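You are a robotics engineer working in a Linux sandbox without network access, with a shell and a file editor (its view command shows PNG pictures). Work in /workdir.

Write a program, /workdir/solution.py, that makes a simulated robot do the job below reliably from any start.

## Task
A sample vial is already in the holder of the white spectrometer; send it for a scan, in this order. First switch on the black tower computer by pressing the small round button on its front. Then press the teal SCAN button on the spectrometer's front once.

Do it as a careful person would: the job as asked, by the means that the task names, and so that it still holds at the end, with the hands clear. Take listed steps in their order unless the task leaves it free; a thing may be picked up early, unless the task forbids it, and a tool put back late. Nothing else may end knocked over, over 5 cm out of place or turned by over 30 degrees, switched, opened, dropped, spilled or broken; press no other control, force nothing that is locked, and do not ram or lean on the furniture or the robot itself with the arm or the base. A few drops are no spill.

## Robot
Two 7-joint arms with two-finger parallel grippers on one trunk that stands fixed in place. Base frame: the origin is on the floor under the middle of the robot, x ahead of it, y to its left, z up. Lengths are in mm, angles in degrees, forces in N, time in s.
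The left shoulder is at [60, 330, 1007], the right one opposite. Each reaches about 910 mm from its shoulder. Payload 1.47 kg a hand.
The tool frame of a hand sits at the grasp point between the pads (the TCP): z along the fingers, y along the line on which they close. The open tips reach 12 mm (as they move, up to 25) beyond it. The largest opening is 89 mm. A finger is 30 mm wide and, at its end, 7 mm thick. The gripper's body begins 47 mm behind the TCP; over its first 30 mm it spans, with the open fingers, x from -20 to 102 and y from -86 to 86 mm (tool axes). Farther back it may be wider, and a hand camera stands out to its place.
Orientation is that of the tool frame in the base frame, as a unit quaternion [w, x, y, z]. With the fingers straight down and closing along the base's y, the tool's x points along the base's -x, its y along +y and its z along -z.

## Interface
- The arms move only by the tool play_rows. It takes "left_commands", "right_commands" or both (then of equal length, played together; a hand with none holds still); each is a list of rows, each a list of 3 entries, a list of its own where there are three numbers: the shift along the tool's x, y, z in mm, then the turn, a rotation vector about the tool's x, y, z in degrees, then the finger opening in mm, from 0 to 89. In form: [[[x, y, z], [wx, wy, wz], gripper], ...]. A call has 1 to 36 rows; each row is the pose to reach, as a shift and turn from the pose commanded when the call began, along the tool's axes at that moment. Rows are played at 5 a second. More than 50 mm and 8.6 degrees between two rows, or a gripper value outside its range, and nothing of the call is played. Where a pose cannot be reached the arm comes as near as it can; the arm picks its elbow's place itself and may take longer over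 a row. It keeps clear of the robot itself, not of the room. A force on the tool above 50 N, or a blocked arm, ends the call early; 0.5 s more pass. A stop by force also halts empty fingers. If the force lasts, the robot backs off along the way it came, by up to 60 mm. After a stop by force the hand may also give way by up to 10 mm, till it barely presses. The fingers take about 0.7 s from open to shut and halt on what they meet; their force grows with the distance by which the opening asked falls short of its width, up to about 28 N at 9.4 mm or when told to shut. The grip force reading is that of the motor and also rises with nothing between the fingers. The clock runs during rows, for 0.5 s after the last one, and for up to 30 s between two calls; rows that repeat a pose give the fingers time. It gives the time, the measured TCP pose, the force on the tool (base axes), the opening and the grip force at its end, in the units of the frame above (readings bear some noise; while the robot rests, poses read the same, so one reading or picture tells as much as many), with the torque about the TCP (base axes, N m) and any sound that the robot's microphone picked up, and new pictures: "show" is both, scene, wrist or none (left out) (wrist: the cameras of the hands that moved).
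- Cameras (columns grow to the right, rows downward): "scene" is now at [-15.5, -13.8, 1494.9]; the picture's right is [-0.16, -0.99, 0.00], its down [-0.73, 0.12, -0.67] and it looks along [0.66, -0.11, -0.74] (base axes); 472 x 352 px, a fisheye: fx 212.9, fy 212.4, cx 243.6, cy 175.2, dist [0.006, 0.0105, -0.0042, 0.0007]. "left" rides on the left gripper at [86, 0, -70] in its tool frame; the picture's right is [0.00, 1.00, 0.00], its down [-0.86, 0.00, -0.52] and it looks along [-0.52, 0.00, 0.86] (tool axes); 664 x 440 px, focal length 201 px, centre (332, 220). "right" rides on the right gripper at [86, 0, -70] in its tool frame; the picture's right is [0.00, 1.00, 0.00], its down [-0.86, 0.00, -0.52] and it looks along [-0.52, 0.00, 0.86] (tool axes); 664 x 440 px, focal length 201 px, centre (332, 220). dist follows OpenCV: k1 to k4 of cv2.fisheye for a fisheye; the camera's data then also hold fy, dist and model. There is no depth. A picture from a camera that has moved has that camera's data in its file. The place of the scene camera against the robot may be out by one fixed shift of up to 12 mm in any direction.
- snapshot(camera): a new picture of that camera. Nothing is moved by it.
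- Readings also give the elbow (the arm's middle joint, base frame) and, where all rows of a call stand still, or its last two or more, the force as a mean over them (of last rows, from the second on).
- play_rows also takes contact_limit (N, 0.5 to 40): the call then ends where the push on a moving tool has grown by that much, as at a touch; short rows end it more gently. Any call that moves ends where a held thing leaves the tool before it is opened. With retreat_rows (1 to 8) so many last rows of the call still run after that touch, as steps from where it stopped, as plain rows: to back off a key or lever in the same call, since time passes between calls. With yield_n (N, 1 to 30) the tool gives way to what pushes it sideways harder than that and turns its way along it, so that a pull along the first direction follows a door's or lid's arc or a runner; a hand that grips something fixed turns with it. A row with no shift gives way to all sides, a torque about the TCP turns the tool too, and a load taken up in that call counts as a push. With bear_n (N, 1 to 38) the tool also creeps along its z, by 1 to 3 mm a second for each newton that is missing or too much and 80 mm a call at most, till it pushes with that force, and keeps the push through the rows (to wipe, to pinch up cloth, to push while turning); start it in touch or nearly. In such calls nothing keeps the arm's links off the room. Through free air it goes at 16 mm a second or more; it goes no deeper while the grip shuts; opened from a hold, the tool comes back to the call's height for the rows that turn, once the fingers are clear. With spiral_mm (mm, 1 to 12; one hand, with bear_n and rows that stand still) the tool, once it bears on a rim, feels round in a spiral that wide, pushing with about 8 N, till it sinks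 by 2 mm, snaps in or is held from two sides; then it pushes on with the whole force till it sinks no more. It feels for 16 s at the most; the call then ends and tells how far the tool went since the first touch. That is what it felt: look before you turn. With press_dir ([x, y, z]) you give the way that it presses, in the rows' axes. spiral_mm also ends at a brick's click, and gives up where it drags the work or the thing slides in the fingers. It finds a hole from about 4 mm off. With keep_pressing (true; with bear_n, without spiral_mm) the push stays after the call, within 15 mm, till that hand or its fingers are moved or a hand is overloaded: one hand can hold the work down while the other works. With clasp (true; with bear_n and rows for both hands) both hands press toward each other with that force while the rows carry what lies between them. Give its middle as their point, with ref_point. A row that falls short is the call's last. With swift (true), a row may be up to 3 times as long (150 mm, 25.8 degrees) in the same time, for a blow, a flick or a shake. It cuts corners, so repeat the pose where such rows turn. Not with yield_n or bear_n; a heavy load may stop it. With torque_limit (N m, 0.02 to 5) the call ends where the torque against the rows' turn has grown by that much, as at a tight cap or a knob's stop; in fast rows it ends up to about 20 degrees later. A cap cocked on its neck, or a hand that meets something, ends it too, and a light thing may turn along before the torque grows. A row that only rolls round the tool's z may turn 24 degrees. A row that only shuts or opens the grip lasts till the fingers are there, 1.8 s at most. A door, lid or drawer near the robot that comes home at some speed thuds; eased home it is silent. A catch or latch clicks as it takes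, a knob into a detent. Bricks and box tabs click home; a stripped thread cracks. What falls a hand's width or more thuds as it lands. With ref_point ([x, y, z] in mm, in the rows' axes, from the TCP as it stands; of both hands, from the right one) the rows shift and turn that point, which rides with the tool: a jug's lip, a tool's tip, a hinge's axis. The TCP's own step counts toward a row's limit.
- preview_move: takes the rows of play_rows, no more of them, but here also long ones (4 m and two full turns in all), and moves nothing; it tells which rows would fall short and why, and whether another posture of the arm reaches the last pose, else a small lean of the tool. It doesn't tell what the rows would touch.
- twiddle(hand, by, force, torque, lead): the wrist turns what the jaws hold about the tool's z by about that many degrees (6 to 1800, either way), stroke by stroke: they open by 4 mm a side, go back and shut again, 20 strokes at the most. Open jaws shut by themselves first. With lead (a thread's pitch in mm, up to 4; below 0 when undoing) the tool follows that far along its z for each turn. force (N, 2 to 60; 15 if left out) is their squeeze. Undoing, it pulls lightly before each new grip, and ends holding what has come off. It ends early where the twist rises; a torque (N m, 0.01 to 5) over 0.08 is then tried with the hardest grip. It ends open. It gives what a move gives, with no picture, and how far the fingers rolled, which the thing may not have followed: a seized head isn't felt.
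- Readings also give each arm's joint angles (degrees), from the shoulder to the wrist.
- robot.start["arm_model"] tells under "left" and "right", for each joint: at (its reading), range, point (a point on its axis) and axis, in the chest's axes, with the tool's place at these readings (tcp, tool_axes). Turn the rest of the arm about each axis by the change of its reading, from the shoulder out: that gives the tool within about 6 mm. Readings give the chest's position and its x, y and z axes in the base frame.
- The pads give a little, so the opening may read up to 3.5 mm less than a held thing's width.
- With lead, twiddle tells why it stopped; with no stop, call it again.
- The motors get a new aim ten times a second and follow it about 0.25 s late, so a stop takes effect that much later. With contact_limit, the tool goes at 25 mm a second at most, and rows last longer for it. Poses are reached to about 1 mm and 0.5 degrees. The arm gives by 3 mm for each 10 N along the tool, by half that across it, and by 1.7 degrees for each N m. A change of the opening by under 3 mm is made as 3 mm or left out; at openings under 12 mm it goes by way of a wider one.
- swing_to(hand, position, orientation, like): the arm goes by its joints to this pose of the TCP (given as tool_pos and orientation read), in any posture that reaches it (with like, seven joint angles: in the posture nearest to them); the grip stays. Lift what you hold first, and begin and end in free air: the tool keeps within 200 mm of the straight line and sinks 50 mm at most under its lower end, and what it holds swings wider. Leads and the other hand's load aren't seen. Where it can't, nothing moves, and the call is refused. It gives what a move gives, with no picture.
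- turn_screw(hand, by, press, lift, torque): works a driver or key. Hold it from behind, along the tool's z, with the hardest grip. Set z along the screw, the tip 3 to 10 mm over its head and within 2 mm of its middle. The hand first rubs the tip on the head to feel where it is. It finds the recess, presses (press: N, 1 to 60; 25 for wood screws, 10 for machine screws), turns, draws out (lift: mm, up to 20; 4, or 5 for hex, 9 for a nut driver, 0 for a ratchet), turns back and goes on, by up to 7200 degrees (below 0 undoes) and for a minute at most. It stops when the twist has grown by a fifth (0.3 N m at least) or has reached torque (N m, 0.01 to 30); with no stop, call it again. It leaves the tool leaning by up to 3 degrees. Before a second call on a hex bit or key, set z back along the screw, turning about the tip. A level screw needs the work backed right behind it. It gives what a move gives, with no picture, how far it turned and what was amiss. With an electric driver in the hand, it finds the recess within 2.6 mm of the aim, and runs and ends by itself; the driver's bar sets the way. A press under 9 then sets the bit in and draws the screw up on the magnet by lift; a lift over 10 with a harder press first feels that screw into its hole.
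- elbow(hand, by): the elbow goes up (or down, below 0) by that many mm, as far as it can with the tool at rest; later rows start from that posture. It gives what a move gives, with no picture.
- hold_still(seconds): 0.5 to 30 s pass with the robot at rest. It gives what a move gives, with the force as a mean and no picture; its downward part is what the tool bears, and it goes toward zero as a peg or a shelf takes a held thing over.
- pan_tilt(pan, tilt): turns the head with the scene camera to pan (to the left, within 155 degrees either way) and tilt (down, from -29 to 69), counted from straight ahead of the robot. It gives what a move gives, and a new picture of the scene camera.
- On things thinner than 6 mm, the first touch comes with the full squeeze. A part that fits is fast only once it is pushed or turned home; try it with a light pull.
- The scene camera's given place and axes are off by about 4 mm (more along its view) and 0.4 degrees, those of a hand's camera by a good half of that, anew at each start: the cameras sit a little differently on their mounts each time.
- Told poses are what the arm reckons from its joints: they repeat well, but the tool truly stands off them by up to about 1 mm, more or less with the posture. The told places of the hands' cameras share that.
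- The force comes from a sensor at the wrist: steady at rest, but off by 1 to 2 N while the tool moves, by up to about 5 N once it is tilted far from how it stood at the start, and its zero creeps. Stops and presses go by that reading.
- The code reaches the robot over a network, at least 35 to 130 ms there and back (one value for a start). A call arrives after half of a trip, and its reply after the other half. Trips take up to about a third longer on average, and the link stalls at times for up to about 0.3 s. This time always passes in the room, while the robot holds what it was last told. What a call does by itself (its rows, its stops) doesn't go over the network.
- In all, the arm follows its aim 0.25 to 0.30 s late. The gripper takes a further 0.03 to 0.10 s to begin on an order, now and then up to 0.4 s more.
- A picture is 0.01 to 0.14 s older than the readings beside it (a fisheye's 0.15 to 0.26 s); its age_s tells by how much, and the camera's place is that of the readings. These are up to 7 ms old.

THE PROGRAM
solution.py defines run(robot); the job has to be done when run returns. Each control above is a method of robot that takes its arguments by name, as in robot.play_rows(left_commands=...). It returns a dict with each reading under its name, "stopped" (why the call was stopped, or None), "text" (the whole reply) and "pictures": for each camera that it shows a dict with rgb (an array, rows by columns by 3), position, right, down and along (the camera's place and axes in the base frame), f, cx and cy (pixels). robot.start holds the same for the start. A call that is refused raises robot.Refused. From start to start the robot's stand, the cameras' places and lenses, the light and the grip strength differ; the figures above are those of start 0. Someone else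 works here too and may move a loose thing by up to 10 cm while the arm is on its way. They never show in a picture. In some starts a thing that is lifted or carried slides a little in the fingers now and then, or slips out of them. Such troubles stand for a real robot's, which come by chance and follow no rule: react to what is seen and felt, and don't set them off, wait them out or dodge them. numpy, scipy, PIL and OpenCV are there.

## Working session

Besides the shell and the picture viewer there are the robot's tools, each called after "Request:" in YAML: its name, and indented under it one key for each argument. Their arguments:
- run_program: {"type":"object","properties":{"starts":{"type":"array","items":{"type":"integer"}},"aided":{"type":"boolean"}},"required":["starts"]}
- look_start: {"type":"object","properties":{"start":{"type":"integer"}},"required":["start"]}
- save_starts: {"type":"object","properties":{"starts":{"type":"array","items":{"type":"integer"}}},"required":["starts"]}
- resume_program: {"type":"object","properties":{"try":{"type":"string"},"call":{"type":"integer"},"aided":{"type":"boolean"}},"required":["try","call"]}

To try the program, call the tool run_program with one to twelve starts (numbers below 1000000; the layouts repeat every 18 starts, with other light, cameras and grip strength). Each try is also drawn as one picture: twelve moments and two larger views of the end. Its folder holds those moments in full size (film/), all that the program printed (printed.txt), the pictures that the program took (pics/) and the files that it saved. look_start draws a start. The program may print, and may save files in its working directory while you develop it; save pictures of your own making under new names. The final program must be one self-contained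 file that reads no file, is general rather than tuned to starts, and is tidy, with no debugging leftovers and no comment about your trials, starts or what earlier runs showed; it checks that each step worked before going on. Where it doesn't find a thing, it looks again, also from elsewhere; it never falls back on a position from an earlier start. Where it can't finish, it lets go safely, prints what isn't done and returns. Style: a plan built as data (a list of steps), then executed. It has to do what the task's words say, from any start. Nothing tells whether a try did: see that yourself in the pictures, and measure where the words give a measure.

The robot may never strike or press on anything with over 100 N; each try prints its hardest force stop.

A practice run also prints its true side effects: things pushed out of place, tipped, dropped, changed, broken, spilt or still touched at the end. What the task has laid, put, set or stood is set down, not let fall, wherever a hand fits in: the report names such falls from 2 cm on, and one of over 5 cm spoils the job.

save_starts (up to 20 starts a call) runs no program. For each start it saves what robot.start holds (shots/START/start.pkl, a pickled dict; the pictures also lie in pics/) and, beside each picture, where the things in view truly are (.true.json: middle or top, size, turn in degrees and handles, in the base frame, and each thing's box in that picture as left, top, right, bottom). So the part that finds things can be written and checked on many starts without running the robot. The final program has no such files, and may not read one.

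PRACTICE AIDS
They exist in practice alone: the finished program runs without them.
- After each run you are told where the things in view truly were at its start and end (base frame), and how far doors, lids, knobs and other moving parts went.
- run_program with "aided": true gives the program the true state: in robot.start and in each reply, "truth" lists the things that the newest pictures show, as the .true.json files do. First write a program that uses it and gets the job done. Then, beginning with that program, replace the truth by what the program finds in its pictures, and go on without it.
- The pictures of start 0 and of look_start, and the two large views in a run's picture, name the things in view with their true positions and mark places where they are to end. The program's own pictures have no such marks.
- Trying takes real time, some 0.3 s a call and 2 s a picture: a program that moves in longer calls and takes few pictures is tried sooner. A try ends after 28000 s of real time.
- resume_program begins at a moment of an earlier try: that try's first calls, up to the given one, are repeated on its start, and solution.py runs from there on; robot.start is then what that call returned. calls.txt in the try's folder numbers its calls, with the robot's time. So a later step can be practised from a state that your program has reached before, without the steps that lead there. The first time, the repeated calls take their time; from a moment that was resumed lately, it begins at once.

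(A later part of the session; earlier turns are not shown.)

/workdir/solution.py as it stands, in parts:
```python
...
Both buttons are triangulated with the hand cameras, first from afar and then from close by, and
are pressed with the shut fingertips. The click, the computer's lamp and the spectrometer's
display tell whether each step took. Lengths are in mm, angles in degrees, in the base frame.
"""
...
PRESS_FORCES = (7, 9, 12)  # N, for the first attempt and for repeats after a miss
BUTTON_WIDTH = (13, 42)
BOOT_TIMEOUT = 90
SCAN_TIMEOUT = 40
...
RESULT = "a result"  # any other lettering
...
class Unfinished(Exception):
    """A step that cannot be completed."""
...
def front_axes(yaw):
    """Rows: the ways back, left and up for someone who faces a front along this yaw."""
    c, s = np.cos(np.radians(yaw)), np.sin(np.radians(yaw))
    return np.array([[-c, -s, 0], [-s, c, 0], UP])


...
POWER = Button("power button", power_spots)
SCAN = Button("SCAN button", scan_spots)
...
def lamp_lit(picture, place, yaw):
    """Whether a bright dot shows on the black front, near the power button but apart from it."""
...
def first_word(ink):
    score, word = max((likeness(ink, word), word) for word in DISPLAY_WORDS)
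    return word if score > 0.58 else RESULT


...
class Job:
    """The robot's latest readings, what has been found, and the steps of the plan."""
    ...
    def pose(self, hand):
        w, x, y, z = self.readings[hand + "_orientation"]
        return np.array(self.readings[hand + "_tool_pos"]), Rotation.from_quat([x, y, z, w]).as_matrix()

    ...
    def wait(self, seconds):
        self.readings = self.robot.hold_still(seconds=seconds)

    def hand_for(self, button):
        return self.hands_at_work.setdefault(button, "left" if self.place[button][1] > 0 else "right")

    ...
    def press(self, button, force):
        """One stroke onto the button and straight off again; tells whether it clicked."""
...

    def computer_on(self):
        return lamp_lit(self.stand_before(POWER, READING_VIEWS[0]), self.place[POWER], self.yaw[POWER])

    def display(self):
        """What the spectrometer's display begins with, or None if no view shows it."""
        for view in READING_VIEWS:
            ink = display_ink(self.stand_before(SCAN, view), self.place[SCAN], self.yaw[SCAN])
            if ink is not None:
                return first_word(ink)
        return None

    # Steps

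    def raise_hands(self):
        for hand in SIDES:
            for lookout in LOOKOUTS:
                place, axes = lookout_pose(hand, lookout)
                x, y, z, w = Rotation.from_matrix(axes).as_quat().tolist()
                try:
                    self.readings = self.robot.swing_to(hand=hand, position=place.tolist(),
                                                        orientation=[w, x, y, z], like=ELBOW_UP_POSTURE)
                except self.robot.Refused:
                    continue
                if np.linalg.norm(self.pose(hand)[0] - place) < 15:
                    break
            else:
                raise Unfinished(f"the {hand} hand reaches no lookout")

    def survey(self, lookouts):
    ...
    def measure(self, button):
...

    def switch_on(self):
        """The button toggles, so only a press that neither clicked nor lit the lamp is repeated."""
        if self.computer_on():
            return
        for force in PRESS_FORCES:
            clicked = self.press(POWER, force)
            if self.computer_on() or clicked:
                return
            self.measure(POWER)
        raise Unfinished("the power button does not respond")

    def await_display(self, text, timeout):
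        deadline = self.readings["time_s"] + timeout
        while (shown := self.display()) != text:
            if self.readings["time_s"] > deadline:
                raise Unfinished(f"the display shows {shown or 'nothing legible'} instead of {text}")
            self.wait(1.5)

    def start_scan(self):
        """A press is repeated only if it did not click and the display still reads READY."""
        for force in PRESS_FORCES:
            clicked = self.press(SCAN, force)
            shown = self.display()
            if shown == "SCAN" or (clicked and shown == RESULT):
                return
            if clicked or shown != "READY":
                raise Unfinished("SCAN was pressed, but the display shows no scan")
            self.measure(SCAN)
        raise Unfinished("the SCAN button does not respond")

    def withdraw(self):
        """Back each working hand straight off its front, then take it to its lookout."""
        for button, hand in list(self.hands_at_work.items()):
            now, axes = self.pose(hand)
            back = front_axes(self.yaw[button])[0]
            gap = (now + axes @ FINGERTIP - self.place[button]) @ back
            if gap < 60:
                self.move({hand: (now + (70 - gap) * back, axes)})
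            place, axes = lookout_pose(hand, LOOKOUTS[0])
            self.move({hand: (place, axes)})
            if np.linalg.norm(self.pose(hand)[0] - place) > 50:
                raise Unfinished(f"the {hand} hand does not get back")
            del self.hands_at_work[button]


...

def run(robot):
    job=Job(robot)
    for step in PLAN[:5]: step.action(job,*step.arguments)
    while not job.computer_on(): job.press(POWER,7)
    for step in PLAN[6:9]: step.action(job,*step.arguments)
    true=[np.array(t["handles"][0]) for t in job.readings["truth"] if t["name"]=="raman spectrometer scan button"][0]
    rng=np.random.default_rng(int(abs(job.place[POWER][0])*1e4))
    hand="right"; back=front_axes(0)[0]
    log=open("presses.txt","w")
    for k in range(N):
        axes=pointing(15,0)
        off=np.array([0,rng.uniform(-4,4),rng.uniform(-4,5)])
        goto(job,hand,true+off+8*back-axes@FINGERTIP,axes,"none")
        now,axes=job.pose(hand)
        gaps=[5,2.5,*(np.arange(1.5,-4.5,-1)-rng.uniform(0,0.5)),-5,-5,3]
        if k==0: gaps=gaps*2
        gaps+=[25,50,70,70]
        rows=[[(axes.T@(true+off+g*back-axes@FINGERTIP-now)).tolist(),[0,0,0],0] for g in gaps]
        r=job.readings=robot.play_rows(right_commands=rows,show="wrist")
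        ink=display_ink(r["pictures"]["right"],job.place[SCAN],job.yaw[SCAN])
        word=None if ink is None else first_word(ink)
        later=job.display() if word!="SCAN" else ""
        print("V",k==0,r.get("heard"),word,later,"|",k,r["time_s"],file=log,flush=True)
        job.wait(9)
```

View /workdir/a.png

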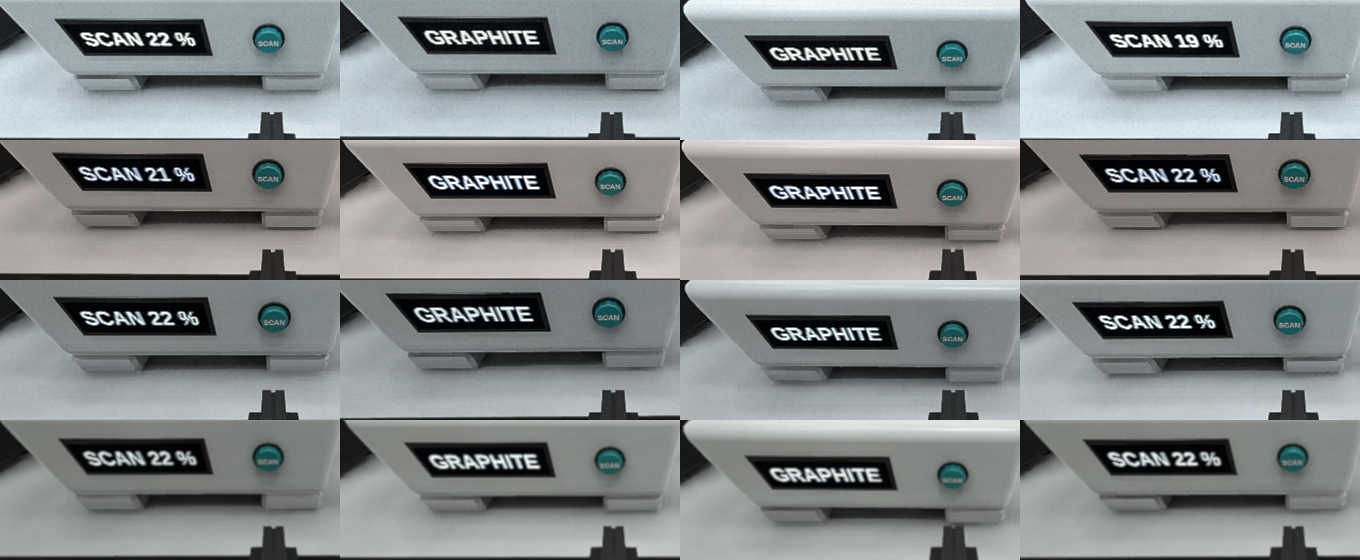

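```bash
cd /workdir && sed -i 's/k%2==1/k%%2==1/g' mkexp5.py && python3 mkexp5.py 6 && grep -n "k%2" solution.py
```

```text
520:        if k%2==1: gaps=gaps*2
527:        print("V",k%2==1,r.get("heard"),word,later,"|",k,r["time_s"],file=log,flush=True)
```

Request:
run_program:
  starts: [1]
  aided: true

```text
start 1: the program ran to its end; ended at 146 s after 39 calls; force stops 0; side effects: none; picture: runs/020_start1/film.png
truly, at the start (base frame, mm): computer power button middle [761.0, 280.0, 1070.0], slid to -0.0 (shut 0.0, open 3.0); raman spectrometer scan button middle [701.0, -175.0, 970.0], slid to -0.0 (shut 0.0, open 3.0)
truly, at the end (base frame, mm): computer power button middle [761.0, 280.0, 1070.0], slid to -0.0 (shut 0.0, open 3.0); raman spectrometer scan button middle [701.0, -175.0, 970.0], slid to -0.0 (shut 0.0, open 3.0); vial cap middle [720.0, -299.0, 955.0], turned -90.0 degrees; sample vial middle [720.0, -300.0, 929.0], turned -90.0 degrees; vial cap middle [820.0, -323.0, 955.0], turned -90.0 degrees; sample vial middle [820.0, -324.0, 929.0], turned -90.0 degrees; raman spectrometer lid middle [921.0, -100.0, 1089.0], turned to -0.0 degrees (shut 0.0, open 62.0); beaker middle [750.0, -530.0, 948.0], turned -90.0 degrees
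truly, parts that move: computer power button slides from 0 (shut) to 3 (open) mm: -0 at the start, -0 to -0 on the way, -0 at the end; raman spectrometer scan button slides from 0 (shut) to 3 (open) mm: -0 at the start, -0 to -0 on the way, -0 at the end; raman spectrometer lid turns from 0 (shut) to 62 (open) degrees: -0 at the start, -0 to -0 on the way, -0 at the end
```

```bash
cd /workdir && cat runs/020_*/presses.txt
```

```text
V False click SCAN  | 0 50.3
V True click, click a result a result | 1 67.4
V False click SCAN  | 2 84.0
V True click, click a result a result | 3 101.2
V False click SCAN  | 4 117.8
V True click, click a result a result | 5 134.9
```

```bash
cd /workdir && python3 - <<'E'
s=open('good2.py').read()
def rep(a,b):
    global s
    assert s.count(a)==1,a
    s=s.replace(a,b)
rep('''are pressed with the shut fingertips. The click, the computer's lamp and the spectrometer's
display tell whether each step took. Lengths are in mm, angles in degrees, in the base frame.''',
'''are pressed with the shut fingertips. The computer's lamp and the spectrometer's display tell
whether each press took. Lengths are in mm, angles in degrees, in the base frame.''')
rep('BOOT_TIMEOUT = 90','BOOT_TIMEOUT = 45')
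rep('''    def computer_on(self):
        return lamp_lit(''','''    def lamp_on(self):
        return lamp_lit(''')
rep('''                return first_word(ink)
        return None

''','''                return first_word(ink)
        return None

    def display_turns_to(self, text, timeout):
        deadline = self.readings["time_s"] + timeout
        while self.display() != text:
            if self.readings["time_s"] > deadline:
                return False
            self.wait(1.5)
        return True

    def spectrometer_wakes(self):
        """Whether the spectrometer gets ready, which it does only with the computer on."""
        self.withdraw()
        self.measure(SCAN)
        ready = self.display_turns_to("READY", BOOT_TIMEOUT)
        self.withdraw()
        return ready

''')
a=s.index('    def switch_on(self):'); b=s.index('    def withdraw(self):')
s=s[:a]+'''    def switch_on(self):
        """The button toggles, so it is pressed again only if neither lamp nor display responds."""
        if self.lamp_on():
            return
        for force in PRESS_FORCES:
            self.press(POWER, force)
            if self.lamp_on() or self.spectrometer_wakes():
                return
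            print("A press on the power button did not take.")
            self.measure(POWER)
        raise Unfinished("the power button does not respond")

    def await_display(self, text, timeout):
        if not self.display_turns_to(text, timeout):
            raise Unfinished(f"the display does not come to show {text}")

    def start_scan(self):
        """A second press cancels a scan, so one is made only if two looks both still read READY."""
        for force in PRESS_FORCES:
            clicked = self.press(SCAN, force)
            shown = self.display()
            if shown == "READY":
                self.measure(SCAN)
                shown = self.display()
            if shown == "SCAN" or (clicked and shown == RESULT):
                return
            if shown != "READY":
                raise Unfinished("SCAN was pressed, but the display shows no scan")
            print("A press on the SCAN button did not take.")
        raise Unfinished("the SCAN button does not respond")

'''+s[b:]
open('good3.py','w').write(s)
# fault-injection copy: the first stroke on each button is made twice, so it clicks and leaves no change
t=s.replace('''def run(robot):
''','''_press=Job.press
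_seen=set()
def _faulty(self,button,force):
    c=_press(self,button,force)
    if button not in _seen:
        _seen.add(button)
        hand=self.hand_for(button); now,axes=self.pose(hand); back=front_axes(self.yaw[button])[0]
        rows=[[(-w*axes.T@back).tolist(),[0,0,0],0] for w in (15,30,35,38,40,42,42,42,30,15,0)]
        self.readings=self.robot.play_rows(**{hand+"_commands":rows})
        print("injected",self.readings.get("heard"))
    return c
Job.press=_faulty
def run(robot):
''')
open('solution.py','w').write(t)
E
python3 -m pyflakes good3.py; python3 -c "import good3"; diff good2.py good3.py | head -120
```

```text
4,5c4,5
< are pressed with the shut fingertips. The click, the computer's lamp and the spectrometer's
< display tell whether each step took. Lengths are in mm, angles in degrees, in the base frame.
---
> are pressed with the shut fingertips. The computer's lamp and the spectrometer's display tell
> whether each press took. Lengths are in mm, angles in degrees, in the base frame.
43c43
< BOOT_TIMEOUT = 90
---
> BOOT_TIMEOUT = 45
384c384
<     def computer_on(self):
---
>     def lamp_on(self):
394a395,410
>     def display_turns_to(self, text, timeout):
>         deadline = self.readings["time_s"] + timeout
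>         while self.display() != text:
>             if self.readings["time_s"] > deadline:
>                 return False
>             self.wait(1.5)
>         return True
> 
>     def spectrometer_wakes(self):
>         """Whether the spectrometer gets ready, which it does only with the computer on."""
>         self.withdraw()
>         self.measure(SCAN)
>         ready = self.display_turns_to("READY", BOOT_TIMEOUT)
>         self.withdraw()
>         return ready
> 
436,437c452,453
<         """The button toggles, so only a press that neither clicked nor lit the lamp is repeated."""
<         if self.computer_on():
---
>         """The button toggles, so it is pressed again only if neither lamp nor display responds."""
>         if self.lamp_on():
440,441c456,457
<             clicked = self.press(POWER, force)
<             if self.computer_on() or clicked:
---
>             self.press(POWER, force)
>             if self.lamp_on() or self.spectrometer_wakes():
442a459
>             print("A press on the power button did not take.")
447,451c464,465
<         deadline = self.readings["time_s"] + timeout
<         while (shown := self.display()) != text:
<             if self.readings["time_s"] > deadline:
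<                 raise Unfinished(f"the display shows {shown or 'nothing legible'} instead of {text}")
<             self.wait(1.5)
---
>         if not self.display_turns_to(text, timeout):
>             raise Unfinished(f"the display does not come to show {text}")
454c468
<         """A press is repeated only if it did not click and the display still reads READY."""
---
>         """A second press cancels a scan, so one is made only if two looks both still read READY."""
457a472,474
>             if shown == "READY":
>                 self.measure(SCAN)
>                 shown = self.display()
460c477
<             if clicked or shown != "READY":
---
>             if shown != "READY":
462c479
<             self.measure(SCAN)
---
>             print("A press on the SCAN button did not take.")
python3.13: No module named pyflakes
```

Request:
run_program:
  starts: [0,1,2]
  aided: true

```text
start 0: the program ran to its end; ended at 173 s after 75 calls; force stops 0; side effects: none; picture: runs/021_start0/film.png
truly, at the start (base frame, mm): computer power button middle [661.0, 230.0, 1070.0], slid to -0.0 (shut 0.0, open 3.0); raman spectrometer scan button middle [601.0, -225.0, 970.0], slid to -0.0 (shut 0.0, open 3.0)
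truly, at the end (base frame, mm): computer power button middle [661.0, 230.0, 1070.0], slid to -0.0 (shut 0.0, open 3.0); raman spectrometer scan button middle [601.0, -225.0, 970.0], slid to -0.0 (shut 0.0, open 3.0); vial cap middle [620.0, -349.0, 955.0], turned -90.0 degrees; sample vial middle [620.0, -350.0, 929.0], turned -90.0 degrees; vial cap middle [720.0, -373.0, 955.0], turned -90.0 degrees; beaker middle [650.0, -580.0, 948.0], turned -90.0 degrees; computer mouse middle [690.0, 450.0, 919.0], turned -80.0 degrees; sample vial middle [720.0, -374.0, 929.0], turned -90.0 degrees
truly, parts that move: computer power button slides from 0 (shut) to 3 (open) mm: -0 at the start, -0 to -0 on the way, -0 at the end; raman spectrometer scan button slides from 0 (shut) to 3 (open) mm: -0 at the start, -0 to -0 on the way, -0 at the end; raman spectrometer lid turns from 0 (shut) to 62 (open) degrees: -0 at the start, -0 to -0 on the way, -0 at the end
injected click
A press on the power button did not take.
injected click
A press on the SCAN button did not take.
Done: the computer is on and the sample has been scanned.

start 1: the program ran to its end; ended at 172 s after 75 calls; force stops 0; side effects: none; picture: runs/021_start1/film.png
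truly, at the start (base frame, mm): computer power button middle [761.0, 280.0, 1070.0], slid to -0.0 (shut 0.0, open 3.0); raman spectrometer scan button middle [701.0, -175.0, 970.0], slid to -0.0 (shut 0.0, open 3.0)
truly, at the end (base frame, mm): computer power button middle [761.0, 280.0, 1070.0], slid to -0.0 (shut 0.0, open 3.0); raman spectrometer scan button middle [701.0, -175.0, 970.0], slid to -0.0 (shut 0.0, open 3.0); vial cap middle [720.0, -299.0, 955.0], turned -90.0 degrees; sample vial middle [720.0, -300.0, 929.0], turned -90.0 degrees
truly, parts that move: computer power button slides from 0 (shut) to 3 (open) mm: -0 at the start, -0 to -0 on the way, -0 at the end; raman spectrometer scan button slides from 0 (shut) to 3 (open) mm: -0 at the start, -0 to -0 on the way, -0 at the end; raman spectrometer lid turns from 0 (shut) to 62 (open) degrees: -0 at the start, -0 to -0 on the way, -0 at the end
injected click
A press on the power button did not take.
injected click
A press on the SCAN button did not take.
Done: the computer is on and the sample has been scanned.

start 2: the program ran to its end; ended at 168 s after 75 calls; force stops 0; side effects: none; picture: runs/021_start2/film.png
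truly, at the start (base frame, mm): computer power button middle [711.0, 230.0, 1070.0], slid to -0.0 (shut 0.0, open 3.0); raman spectrometer scan button middle [651.0, -225.0, 970.0], slid to -0.0 (shut 0.0, open 3.0); vial cap middle [670.0, -349.0, 955.0], turned -90.0 degrees
truly, at the end (base frame, mm): computer power button middle [711.0, 230.0, 1070.0], slid to -0.0 (shut 0.0, open 3.0); raman spectrometer scan button middle [651.0, -225.0, 970.0], slid to -0.0 (shut 0.0, open 3.0); vial cap middle [670.0, -349.0, 955.0], turned -90.0 degrees; sample vial middle [670.0, -350.0, 929.0], turned -90.0 degrees; beaker middle [700.0, -580.0, 948.0], turned -90.0 degrees; vial cap middle [770.0, -373.0, 955.0], turned -90.0 degrees; computer mouse middle [740.0, 450.0, 919.0], turned -80.0 degrees
truly, parts that move: computer power button slides from 0 (shut) to 3 (open) mm: -0 at the start, -0 to -0 on the way, -0 at the end; raman spectrometer scan button slides from 0 (shut) to 3 (open) mm: -0 at the start, -0 to -0 on the way, -0 at the end; raman spectrometer lid turns from 0 (shut) to 62 (open) degrees: -0 at the start, -0 to -0 on the way, -0 at the end
injected click
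A press on the power button did not take.
injected click
A press on the SCAN button did not take.
Done: the computer is on and the sample has been scanned.
```

```bash
cd /workdir && cp good3.py solution.py && cat check.py && ls runs | sed 's/.*start//' | sort -nu | tr '\n' ' '
```

```text
import sys,glob,cv2,numpy as np
rows=[]
for d in sorted(sum([glob.glob(f'runs/{a}_*') for a in sys.argv[1:]],[])):
    L=sorted(glob.glob(d+'/pics/*_left.png'));R=sorted(glob.glob(d+'/pics/*_right.png'))
    a=cv2.resize(cv2.imread(L[-2])[20:260,0:420],(210,120),interpolation=cv2.INTER_AREA);cv2.putText(a,d[5:],(2,115),0,.45,(0,255,255))
    b=cv2.resize(cv2.imread(L[-1])[0:240,20:440],(210,120),interpolation=cv2.INTER_AREA)
    cr=[cv2.resize(cv2.imread(f)[150:250,90:370],(168,60),interpolation=cv2.INTER_AREA) for f in R[-11:-1]]
    e=cv2.resize(cv2.imread(R[-1])[60:260,60:410],(210,120),interpolation=cv2.INTER_AREA)
    rows.append(np.hstack([a,b,np.vstack([np.hstack(cr[:5]),np.hstack(cr[5:])]),e]))
cv2.imwrite('a.png',np.vstack(rows))
0 1 2 3 4 5 6 7 8 9 10 12 13 14 15 16 17 101 2024 3333 18000 36003 40417 54006 55555 61234 70007 72009 90004 90210 123456 180000 250001 360003 450004 540006 630007 720009 810013 812345 999983 
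```

Request:
run_program:
  starts: [4711,15882,27093,38204,49315,160426,271537,382648,493759,604860,715971,827082]

```text
start 4711: the program ran to its end; ended at 69 s after 28 calls; force stops 0; side effects: none; picture: runs/022_start4711/film.png
truly, at the start (base frame, mm): computer power button middle [711.0, 230.0, 1070.0], slid to -0.0 (shut 0.0, open 3.0); raman spectrometer scan button middle [651.0, -225.0, 970.0], slid to -0.0 (shut 0.0, open 3.0)
truly, at the end (base frame, mm): computer power button middle [711.0, 230.0, 1070.0], slid to -0.0 (shut 0.0, open 3.0); raman spectrometer scan button middle [651.0, -225.0, 970.0], slid to -0.0 (shut 0.0, open 3.0); vial cap middle [670.0, -349.0, 955.0], turned -90.0 degrees; sample vial middle [670.0, -350.0, 929.0], turned -90.0 degrees; beaker middle [700.0, -580.0, 948.0], turned -90.0 degrees; vial cap middle [770.0, -373.0, 955.0], turned -90.0 degrees; computer mouse middle [740.0, 450.0, 919.0], turned -80.0 degrees
truly, parts that move: computer power button slides from 0 (shut) to 3 (open) mm: -0 at the start, -0 to -0 on the way, -0 at the end; raman spectrometer scan button slides from 0 (shut) to 3 (open) mm: -0 at the start, -0 to -0 on the way, -0 at the end; raman spectrometer lid turns from 0 (shut) to 62 (open) degrees: -0 at the start, -0 to -0 on the way, -0 at the end
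Done: the computer is on and the sample has been scanned.

start 15882: the program ran to its end; ended at 70 s after 28 calls; force stops 0; side effects: none; picture: runs/022_start15882/film.png
truly, at the start (base frame, mm): computer power button middle [661.0, 230.0, 1070.0], slid to -0.0 (shut 0.0, open 3.0); raman spectrometer scan button middle [601.0, -225.0, 970.0], slid to -0.0 (shut 0.0, open 3.0)
truly, at the end (base frame, mm): computer power button middle [661.0, 230.0, 1070.0], slid to -0.0 (shut 0.0, open 3.0); raman spectrometer scan button middle [601.0, -225.0, 970.0], slid to -0.0 (shut 0.0, open 3.0); vial cap middle [620.0, -349.0, 955.0], turned -90.0 degrees; sample vial middle [620.0, -350.0, 929.0], turned -90.0 degrees; vial cap middle [720.0, -373.0, 955.0], turned -90.0 degrees; beaker middle [650.0, -580.0, 948.0], turned -90.0 degrees; computer mouse middle [690.0, 450.0, 919.0], turned -80.0 degrees; sample vial middle [720.0, -374.0, 929.0], turned -90.0 degrees
truly, parts that move: computer power button slides from 0 (shut) to 3 (open) mm: -0 at the start, -0 to -0 on the way, -0 at the end; raman spectrometer scan button slides from 0 (shut) to 3 (open) mm: -0 at the start, -0 to -0 on the way, -0 at the end; raman spectrometer lid turns from 0 (shut) to 62 (open) degrees: -0 at the start, -0 to -0 on the way, -0 at the end
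Done: the computer is on and the sample has been scanned.

start 27093: the program ran to its end; ended at 70 s after 28 calls; force stops 0; side effects: none; picture: runs/022_start27093/film.png
truly, at the start (base frame, mm): computer power button middle [661.0, 230.0, 1070.0], slid to -0.0 (shut 0.0, open 3.0); raman spectrometer scan button middle [601.0, -225.0, 970.0], slid to -0.0 (shut 0.0, open 3.0); vial cap middle [620.0, -349.0, 955.0], turned -90.0 degrees; sample vial middle [620.0, -350.0, 929.0], turned -90.0 degrees
truly, at the end (base frame, mm): computer power button middle [661.0, 230.0, 1070.0], slid to -0.0 (shut 0.0, open 3.0); raman spectrometer scan button middle [601.0, -225.0, 970.0], slid to -0.0 (shut 0.0, open 3.0); vial cap middle [620.0, -349.0, 955.0], turned -90.0 degrees; sample vial middle [620.0, -350.0, 929.0], turned -90.0 degrees; vial cap middle [720.0, -373.0, 955.0], turned -90.0 degrees; beaker middle [650.0, -580.0, 948.0], turned -90.0 degrees; computer mouse middle [690.0, 450.0, 919.0], turned -80.0 degrees; sample vial middle [720.0, -374.0, 929.0], turned -90.0 degrees
truly, parts that move: computer power button slides from 0 (shut) to 3 (open) mm: -0 at the start, -0 to -0 on the way, -0 at the end; raman spectrometer scan button slides from 0 (shut) to 3 (open) mm: -0 at the start, -0 to -0 on the way, -0 at the end; raman spectrometer lid turns from 0 (shut) to 62 (open) degrees: -0 at the start, -0 to -0 on the way, -0 at the end
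Done: the computer is on and the sample has been scanned.

start 38204: the program ran to its end; ended at 70 s after 28 calls; force stops 0; side effects: none; picture: runs/022_start38204/film.png
truly, at the start (base frame, mm): computer power button middle [711.0, 230.0, 1070.0], slid to -0.0 (shut 0.0, open 3.0); raman spectrometer scan button middle [651.0, -225.0, 970.0], slid to -0.0 (shut 0.0, open 3.0)
truly, at the end (base frame, mm): computer power button middle [711.0, 230.0, 1070.0], slid to -0.0 (shut 0.0, open 3.0); raman spectrometer scan button middle [651.0, -225.0, 970.0], slid to -0.0 (shut 0.0, open 3.0); vial cap middle [670.0, -349.0, 955.0], turned -90.0 degrees; sample vial middle [670.0, -350.0, 929.0], turned -90.0 degrees; beaker middle [700.0, -580.0, 948.0], turned -90.0 degrees; vial cap middle [770.0, -373.0, 955.0], turned -90.0 degrees; computer mouse middle [740.0, 450.0, 919.0], turned -80.0 degrees
truly, parts that move: computer power button slides from 0 (shut) to 3 (open) mm: -0 at the start, -0 to -0 on the way, -0 at the end; raman spectrometer scan button slides from 0 (shut) to 3 (open) mm: -0 at the start, -0 to -0 on the way, -0 at the end; raman spectrometer lid turns from 0 (shut) to 62 (open) degrees: -0 at the start, -0 to -0 on the way, -0 at the end
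Done: the computer is on and the sample has been scanned.

start 49315: the program ran to its end; ended at 70 s after 28 calls; force stops 0; side effects: none; picture: runs/022_start49315/film.png
truly, at the start (base frame, mm): raman spectrometer scan button middle [651.0, -225.0, 970.0], slid to -0.0 (shut 0.0, open 3.0)
truly, at the end (base frame, mm): computer power button middle [711.0, 230.0, 1070.0], slid to -0.0 (shut 0.0, open 3.0); raman spectrometer scan button middle [651.0, -225.0, 970.0], slid to -0.0 (shut 0.0, open 3.0); vial cap middle [670.0, -349.0, 955.0], turned -90.0 degrees; sample vial middle [670.0, -350.0, 929.0], turned -90.0 degrees; beaker middle [700.0, -580.0, 948.0], turned -90.0 degrees; vial cap middle [770.0, -373.0, 955.0], turned -90.0 degrees; computer mouse middle [740.0, 450.0, 919.0], turned -80.0 degrees
truly, parts that move: raman spectrometer scan button slides from 0 (shut) to 3 (open) mm: -0 at the start, -0 to -0 on the way, -0 at the end; computer power button slides from 0 (shut) to 3 (open) mm: -0 at the start, -0 to -0 on the way, -0 at the end; raman spectrometer lid turns from 0 (shut) to 62 (open) degrees: -0 at the start, -0 to -0 on the way, -0 at the end
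Done: the computer is on and the sample has been scanned.

start 160426: the program ran to its end; ended at 72 s after 28 calls; force stops 0; side effects: none; picture: runs/022_start160426/film.png
truly, at the start (base frame, mm): computer power button middle [761.0, 280.0, 1070.0], slid to -0.0 (shut 0.0, open 3.0); raman spectrometer scan button middle [701.0, -175.0, 970.0], slid to -0.0 (shut 0.0, open 3.0)
truly, at the end (base frame, mm): computer power button middle [761.0, 280.0, 1070.0], slid to -0.0 (shut 0.0, open 3.0); raman spectrometer scan button middle [701.0, -175.0, 970.0], slid to -0.0 (shut 0.0, open 3.0); vial cap middle [720.0, -299.0, 955.0], turned -90.0 degrees; sample vial middle [720.0, -300.0, 929.0], turned -90.0 degrees
truly, parts that move: computer power button slides from 0 (shut) to 3 (open) mm: -0 at the start, -0 to -0 on the way, -0 at the end; raman spectrometer scan button slides from 0 (shut) to 3 (open) mm: -0 at the start, -0 to -0 on the way, -0 at the end; raman spectrometer lid turns from 0 (shut) to 62 (open) degrees: -0 at the start, -0 to -0 on the way, -0 at the end
Done: the computer is on and the sample has been scanned.

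start 271537: the program ran to its end; ended at 68 s after 28 calls; force stops 0; side effects: none; picture: runs/022_start271537/film.png
truly, at the start (base frame, mm): computer power button middle [761.0, 280.0, 1070.0], slid to -0.0 (shut 0.0, open 3.0); raman spectrometer scan button middle [701.0, -175.0, 970.0], slid to -0.0 (shut 0.0, open 3.0)
truly, at the end (base frame, mm): computer power button middle [761.0, 280.0, 1070.0], slid to -0.0 (shut 0.0, open 3.0); raman spectrometer scan button middle [701.0, -175.0, 970.0], slid to -0.0 (shut 0.0, open 3.0); vial cap middle [720.0, -299.0, 955.0], turned -90.0 degrees; sample vial middle [720.0, -300.0, 929.0], turned -90.0 degrees
truly, parts that move: computer power button slides from 0 (shut) to 3 (open) mm: -0 at the start, -0 to -0 on the way, -0 at the end; raman spectrometer scan button slides from 0 (shut) to 3 (open) mm: -0 at the start, -0 to -0 on the way, -0 at the end; raman spectrometer lid turns from 0 (shut) to 62 (open) degrees: -0 at the start, -0 to -0 on the way, -0 at the end
Done: the computer is on and the sample has been scanned.

start 382648: the program ran to its end; ended at 69 s after 28 calls; force stops 0; side effects: none; picture: runs/022_start382648/film.png
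truly, at the start (base frame, mm): raman spectrometer scan button middle [701.0, -175.0, 970.0], slid to -0.0 (shut 0.0, open 3.0)
truly, at the end (base frame, mm): computer power button middle [761.0, 280.0, 1070.0], slid to -0.0 (shut 0.0, open 3.0); raman spectrometer scan button middle [701.0, -175.0, 970.0], slid to -0.0 (shut 0.0, open 3.0); vial cap middle [720.0, -299.0, 955.0], turned -90.0 degrees; sample vial middle [720.0, -300.0, 929.0], turned -90.0 degrees
truly, parts that move: raman spectrometer scan button slides from 0 (shut) to 3 (open) mm: -0 at the start, -0 to -0 on the way, -0 at the end; computer power button slides from 0 (shut) to 3 (open) mm: -0 at the start, -0 to -0 on the way, -0 at the end; raman spectrometer lid turns from 0 (shut) to 62 (open) degrees: -0 at the start, -0 to -0 on the way, -0 at the end
Done: the computer is on and the sample has been scanned.

start 493759: the program ran to its end; ended at 69 s after 28 calls; force stops 0; side effects: none; picture: runs/022_start493759/film.png
truly, at the start (base frame, mm): raman spectrometer scan button middle [701.0, -175.0, 970.0], slid to -0.0 (shut 0.0, open 3.0)
truly, at the end (base frame, mm): computer power button middle [761.0, 280.0, 1070.0], slid to -0.0 (shut 0.0, open 3.0); raman spectrometer scan button middle [701.0, -175.0, 970.0], slid to -0.0 (shut 0.0, open 3.0); vial cap middle [720.0, -299.0, 955.0], turned -90.0 degrees; sample vial middle [720.0, -300.0, 929.0], turned -90.0 degrees
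truly, parts that move: raman spectrometer scan button slides from 0 (shut) to 3 (open) mm: -0 at the start, -0 to -0 on the way, -0 at the end; computer power button slides from 0 (shut) to 3 (open) mm: -0 at the start, -0 to -0 on the way, -0 at the end; raman spectrometer lid turns from 0 (shut) to 62 (open) degrees: -0 at the start, -0 to -0 on the way, -0 at the end
Done: the computer is on and the sample has been scanned.

start 604860: the program ran to its end; ended at 68 s after 28 calls; force stops 0; side effects: none; picture: runs/022_start604860/film.png
truly, at the start (base frame, mm): computer power button middle [661.0, 230.0, 1070.0], slid to -0.0 (shut 0.0, open 3.0); raman spectrometer scan button middle [601.0, -225.0, 970.0], slid to -0.0 (shut 0.0, open 3.0)
truly, at the end (base frame, mm): computer power button middle [661.0, 230.0, 1070.0], slid to -0.0 (shut 0.0, open 3.0); raman spectrometer scan button middle [601.0, -225.0, 970.0], slid to -0.0 (shut 0.0, open 3.0); vial cap middle [620.0, -349.0, 955.0], turned -90.0 degrees; sample vial middle [620.0, -350.0, 929.0], turned -90.0 degrees; vial cap middle [720.0, -373.0, 955.0], turned -90.0 degrees; beaker middle [650.0, -580.0, 948.0], turned -90.0 degrees; computer mouse middle [690.0, 450.0, 919.0], turned -80.0 degrees; sample vial middle [720.0, -374.0, 929.0], turned -90.0 degrees
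truly, parts that move: computer power button slides from 0 (shut) to 3 (open) mm: -0 at the start, -0 to -0 on the way, -0 at the end; raman spectrometer scan button slides from 0 (shut) to 3 (open) mm: -0 at the start, -0 to -0 on the way, -0 at the end; raman spectrometer lid turns from 0 (shut) to 62 (open) degrees: -0 at the start, -0 to -0 on the way, -0 at the end
Done: the computer is on and the sample has been scanned.

start 715971: the program ran to its end; ended at 69 s after 28 calls; force stops 0; side effects: none; picture: runs/022_start715971/film.png
truly, at the start (base frame, mm): raman spectrometer scan button middle [601.0, -225.0, 970.0], slid to -0.0 (shut 0.0, open 3.0)
truly, at the end (base frame, mm): computer power button middle [661.0, 230.0, 1070.0], slid to -0.0 (shut 0.0, open 3.0); raman spectrometer scan button middle [601.0, -225.0, 970.0], slid to -0.0 (shut 0.0, open 3.0); vial cap middle [620.0, -349.0, 955.0], turned -90.0 degrees; sample vial middle [620.0, -350.0, 929.0], turned -90.0 degrees; vial cap middle [720.0, -373.0, 955.0], turned -90.0 degrees; beaker middle [650.0, -580.0, 948.0], turned -90.0 degrees; computer mouse middle [690.0, 450.0, 919.0], turned -80.0 degrees; sample vial middle [720.0, -374.0, 929.0], turned -90.0 degrees
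truly, parts that move: raman spectrometer scan button slides from 0 (shut) to 3 (open) mm: -0 at the start, -0 to -0 on the way, -0 at the end; computer power button slides from 0 (shut) to 3 (open) mm: -0 at the start, -0 to -0 on the way, -0 at the end; raman spectrometer lid turns from 0 (shut) to 62 (open) degrees: -0 at the start, -0 to -0 on the way, -0 at the end
Done: the computer is on and the sample has been scanned.

start 827082: the program ran to its end; ended at 70 s after 28 calls; force stops 0; side effects: none; picture: runs/022_start827082/film.png
truly, at the start (base frame, mm): computer power button middle [661.0, 230.0, 1070.0], slid to -0.0 (shut 0.0, open 3.0); raman spectrometer scan button middle [601.0, -225.0, 970.0], slid to -0.0 (shut 0.0, open 3.0); vial cap middle [620.0, -349.0, 955.0], turned -90.0 degrees; sample vial middle [620.0, -350.0, 929.0], turned -90.0 degrees
truly, at the end (base frame, mm): computer power button middle [661.0, 230.0, 1070.0], slid to -0.0 (shut 0.0, open 3.0); raman spectrometer scan button middle [601.0, -225.0, 970.0], slid to -0.0 (shut 0.0, open 3.0); vial cap middle [620.0, -349.0, 955.0], turned -90.0 degrees; sample vial middle [620.0, -350.0, 929.0], turned -90.0 degrees; vial cap middle [720.0, -373.0, 955.0], turned -90.0 degrees; beaker middle [650.0, -580.0, 948.0], turned -90.0 degrees; computer mouse middle [690.0, 450.0, 919.0], turned -80.0 degrees; sample vial middle [720.0, -374.0, 929.0], turned -90.0 degrees
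truly, parts that move: computer power button slides from 0 (shut) to 3 (open) mm: -0 at the start, -0 to -0 on the way, -0 at the end; raman spectrometer scan button slides from 0 (shut) to 3 (open) mm: -0 at the start, -0 to -0 on the way, -0 at the end; raman spectrometer lid turns from 0 (shut) to 62 (open) degrees: -0 at the start, -0 to -0 on the way, -0 at the end
Done: the computer is on and the sample has been scanned.
```

```bash
cd /workdir && python3 check.py 022 && cmp solution.py runs/022_start4711/solution.py && echo same && grep -nE "truth|open\(|#" solution.py
```

```text
same
18:FINGERTIP = np.array([15.0, 0.0, 24.0])  # leading edge of the shut fingers, in tool axes
20:# Poses near the trunk from which the left hand overlooks the bench, as (place, pitch, yaw).
21:# The right hand mirrors them.
35:# Places of the fingertip as (back, left, up) from a button.
40:PRESS_FORCES = (7, 9, 12)  # N, for the first attempt and for repeats after a miss
46:RESULT = "a result"  # any other lettering
58:# Geometry
109:# Finding the buttons
115:    pixels = pixels[pixels.max(axis=1) < 245]  # clipped pixels have lost their colour
225:# Reading the lamp and the display
293:# The job
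306:    # Moving and looking
411:    # Steps
```

View /workdir/a.png

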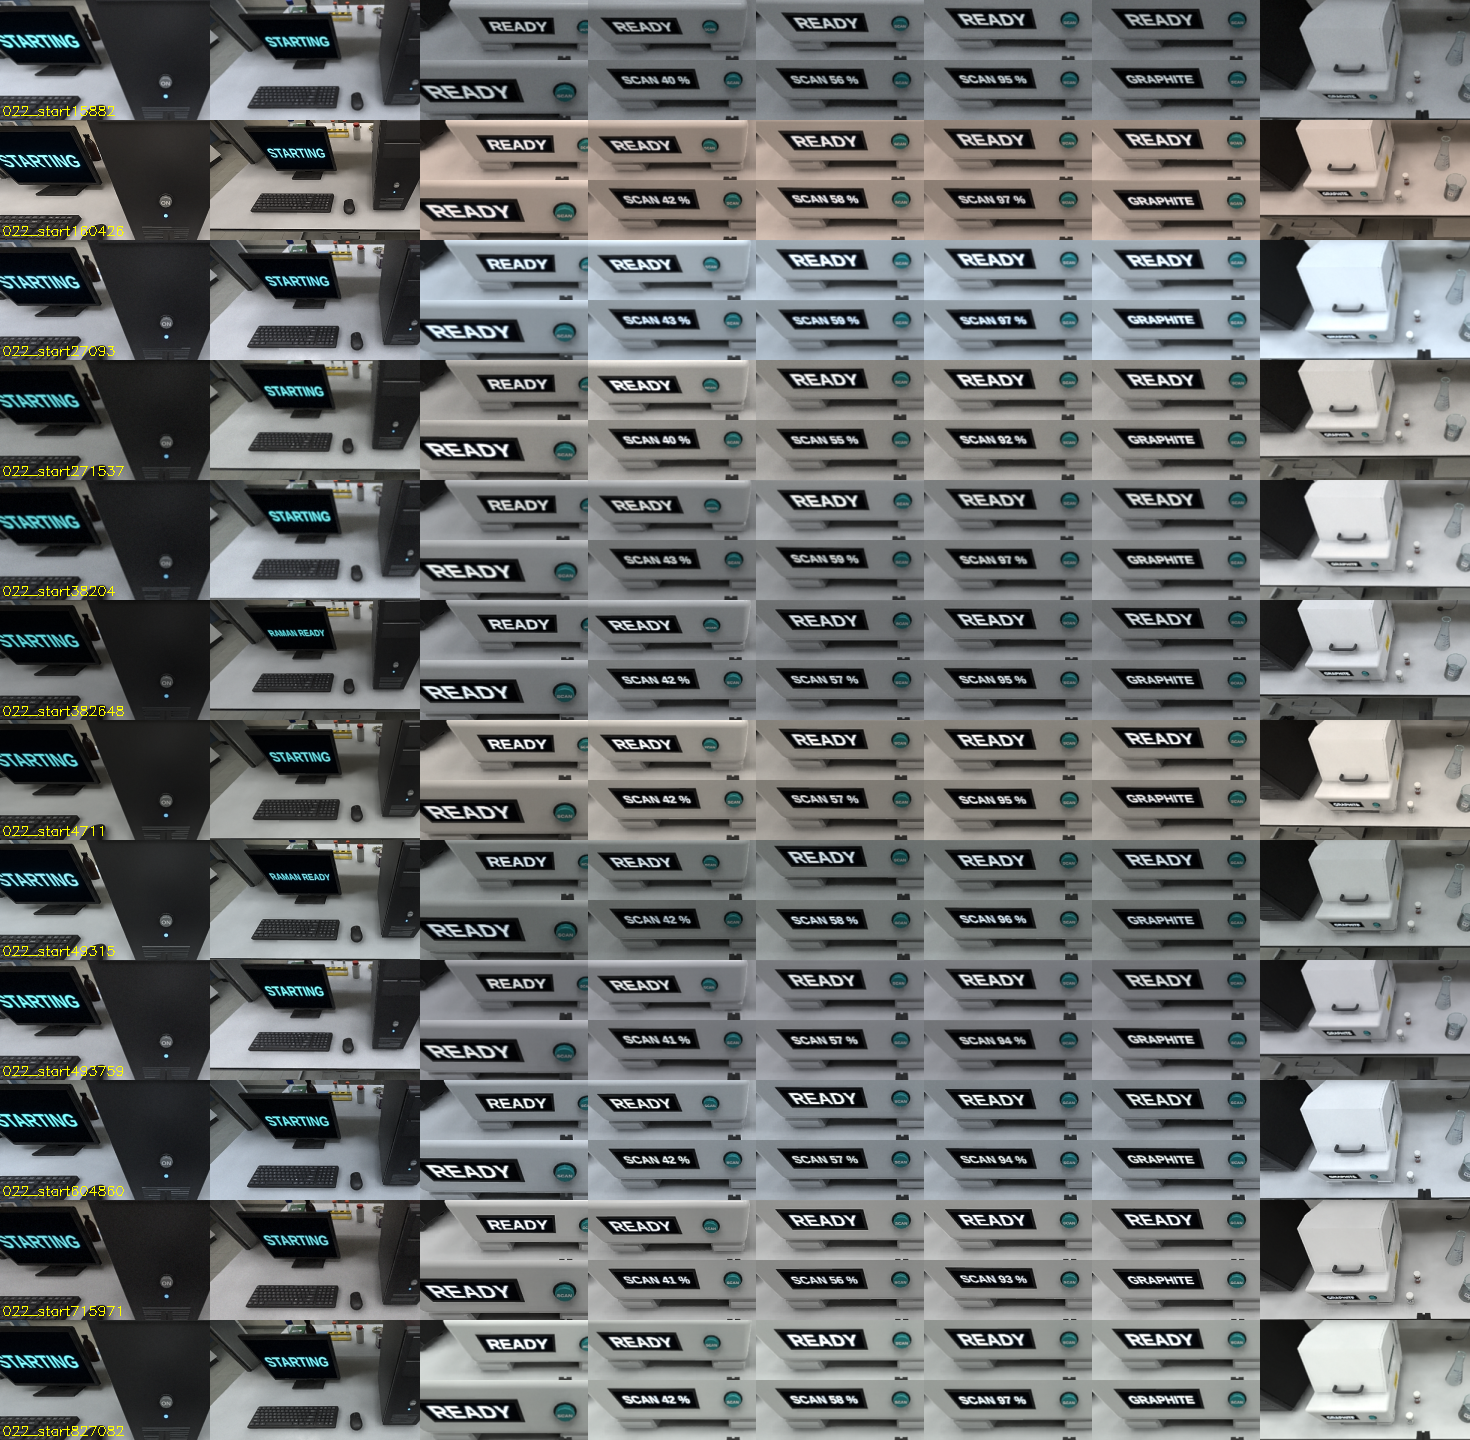

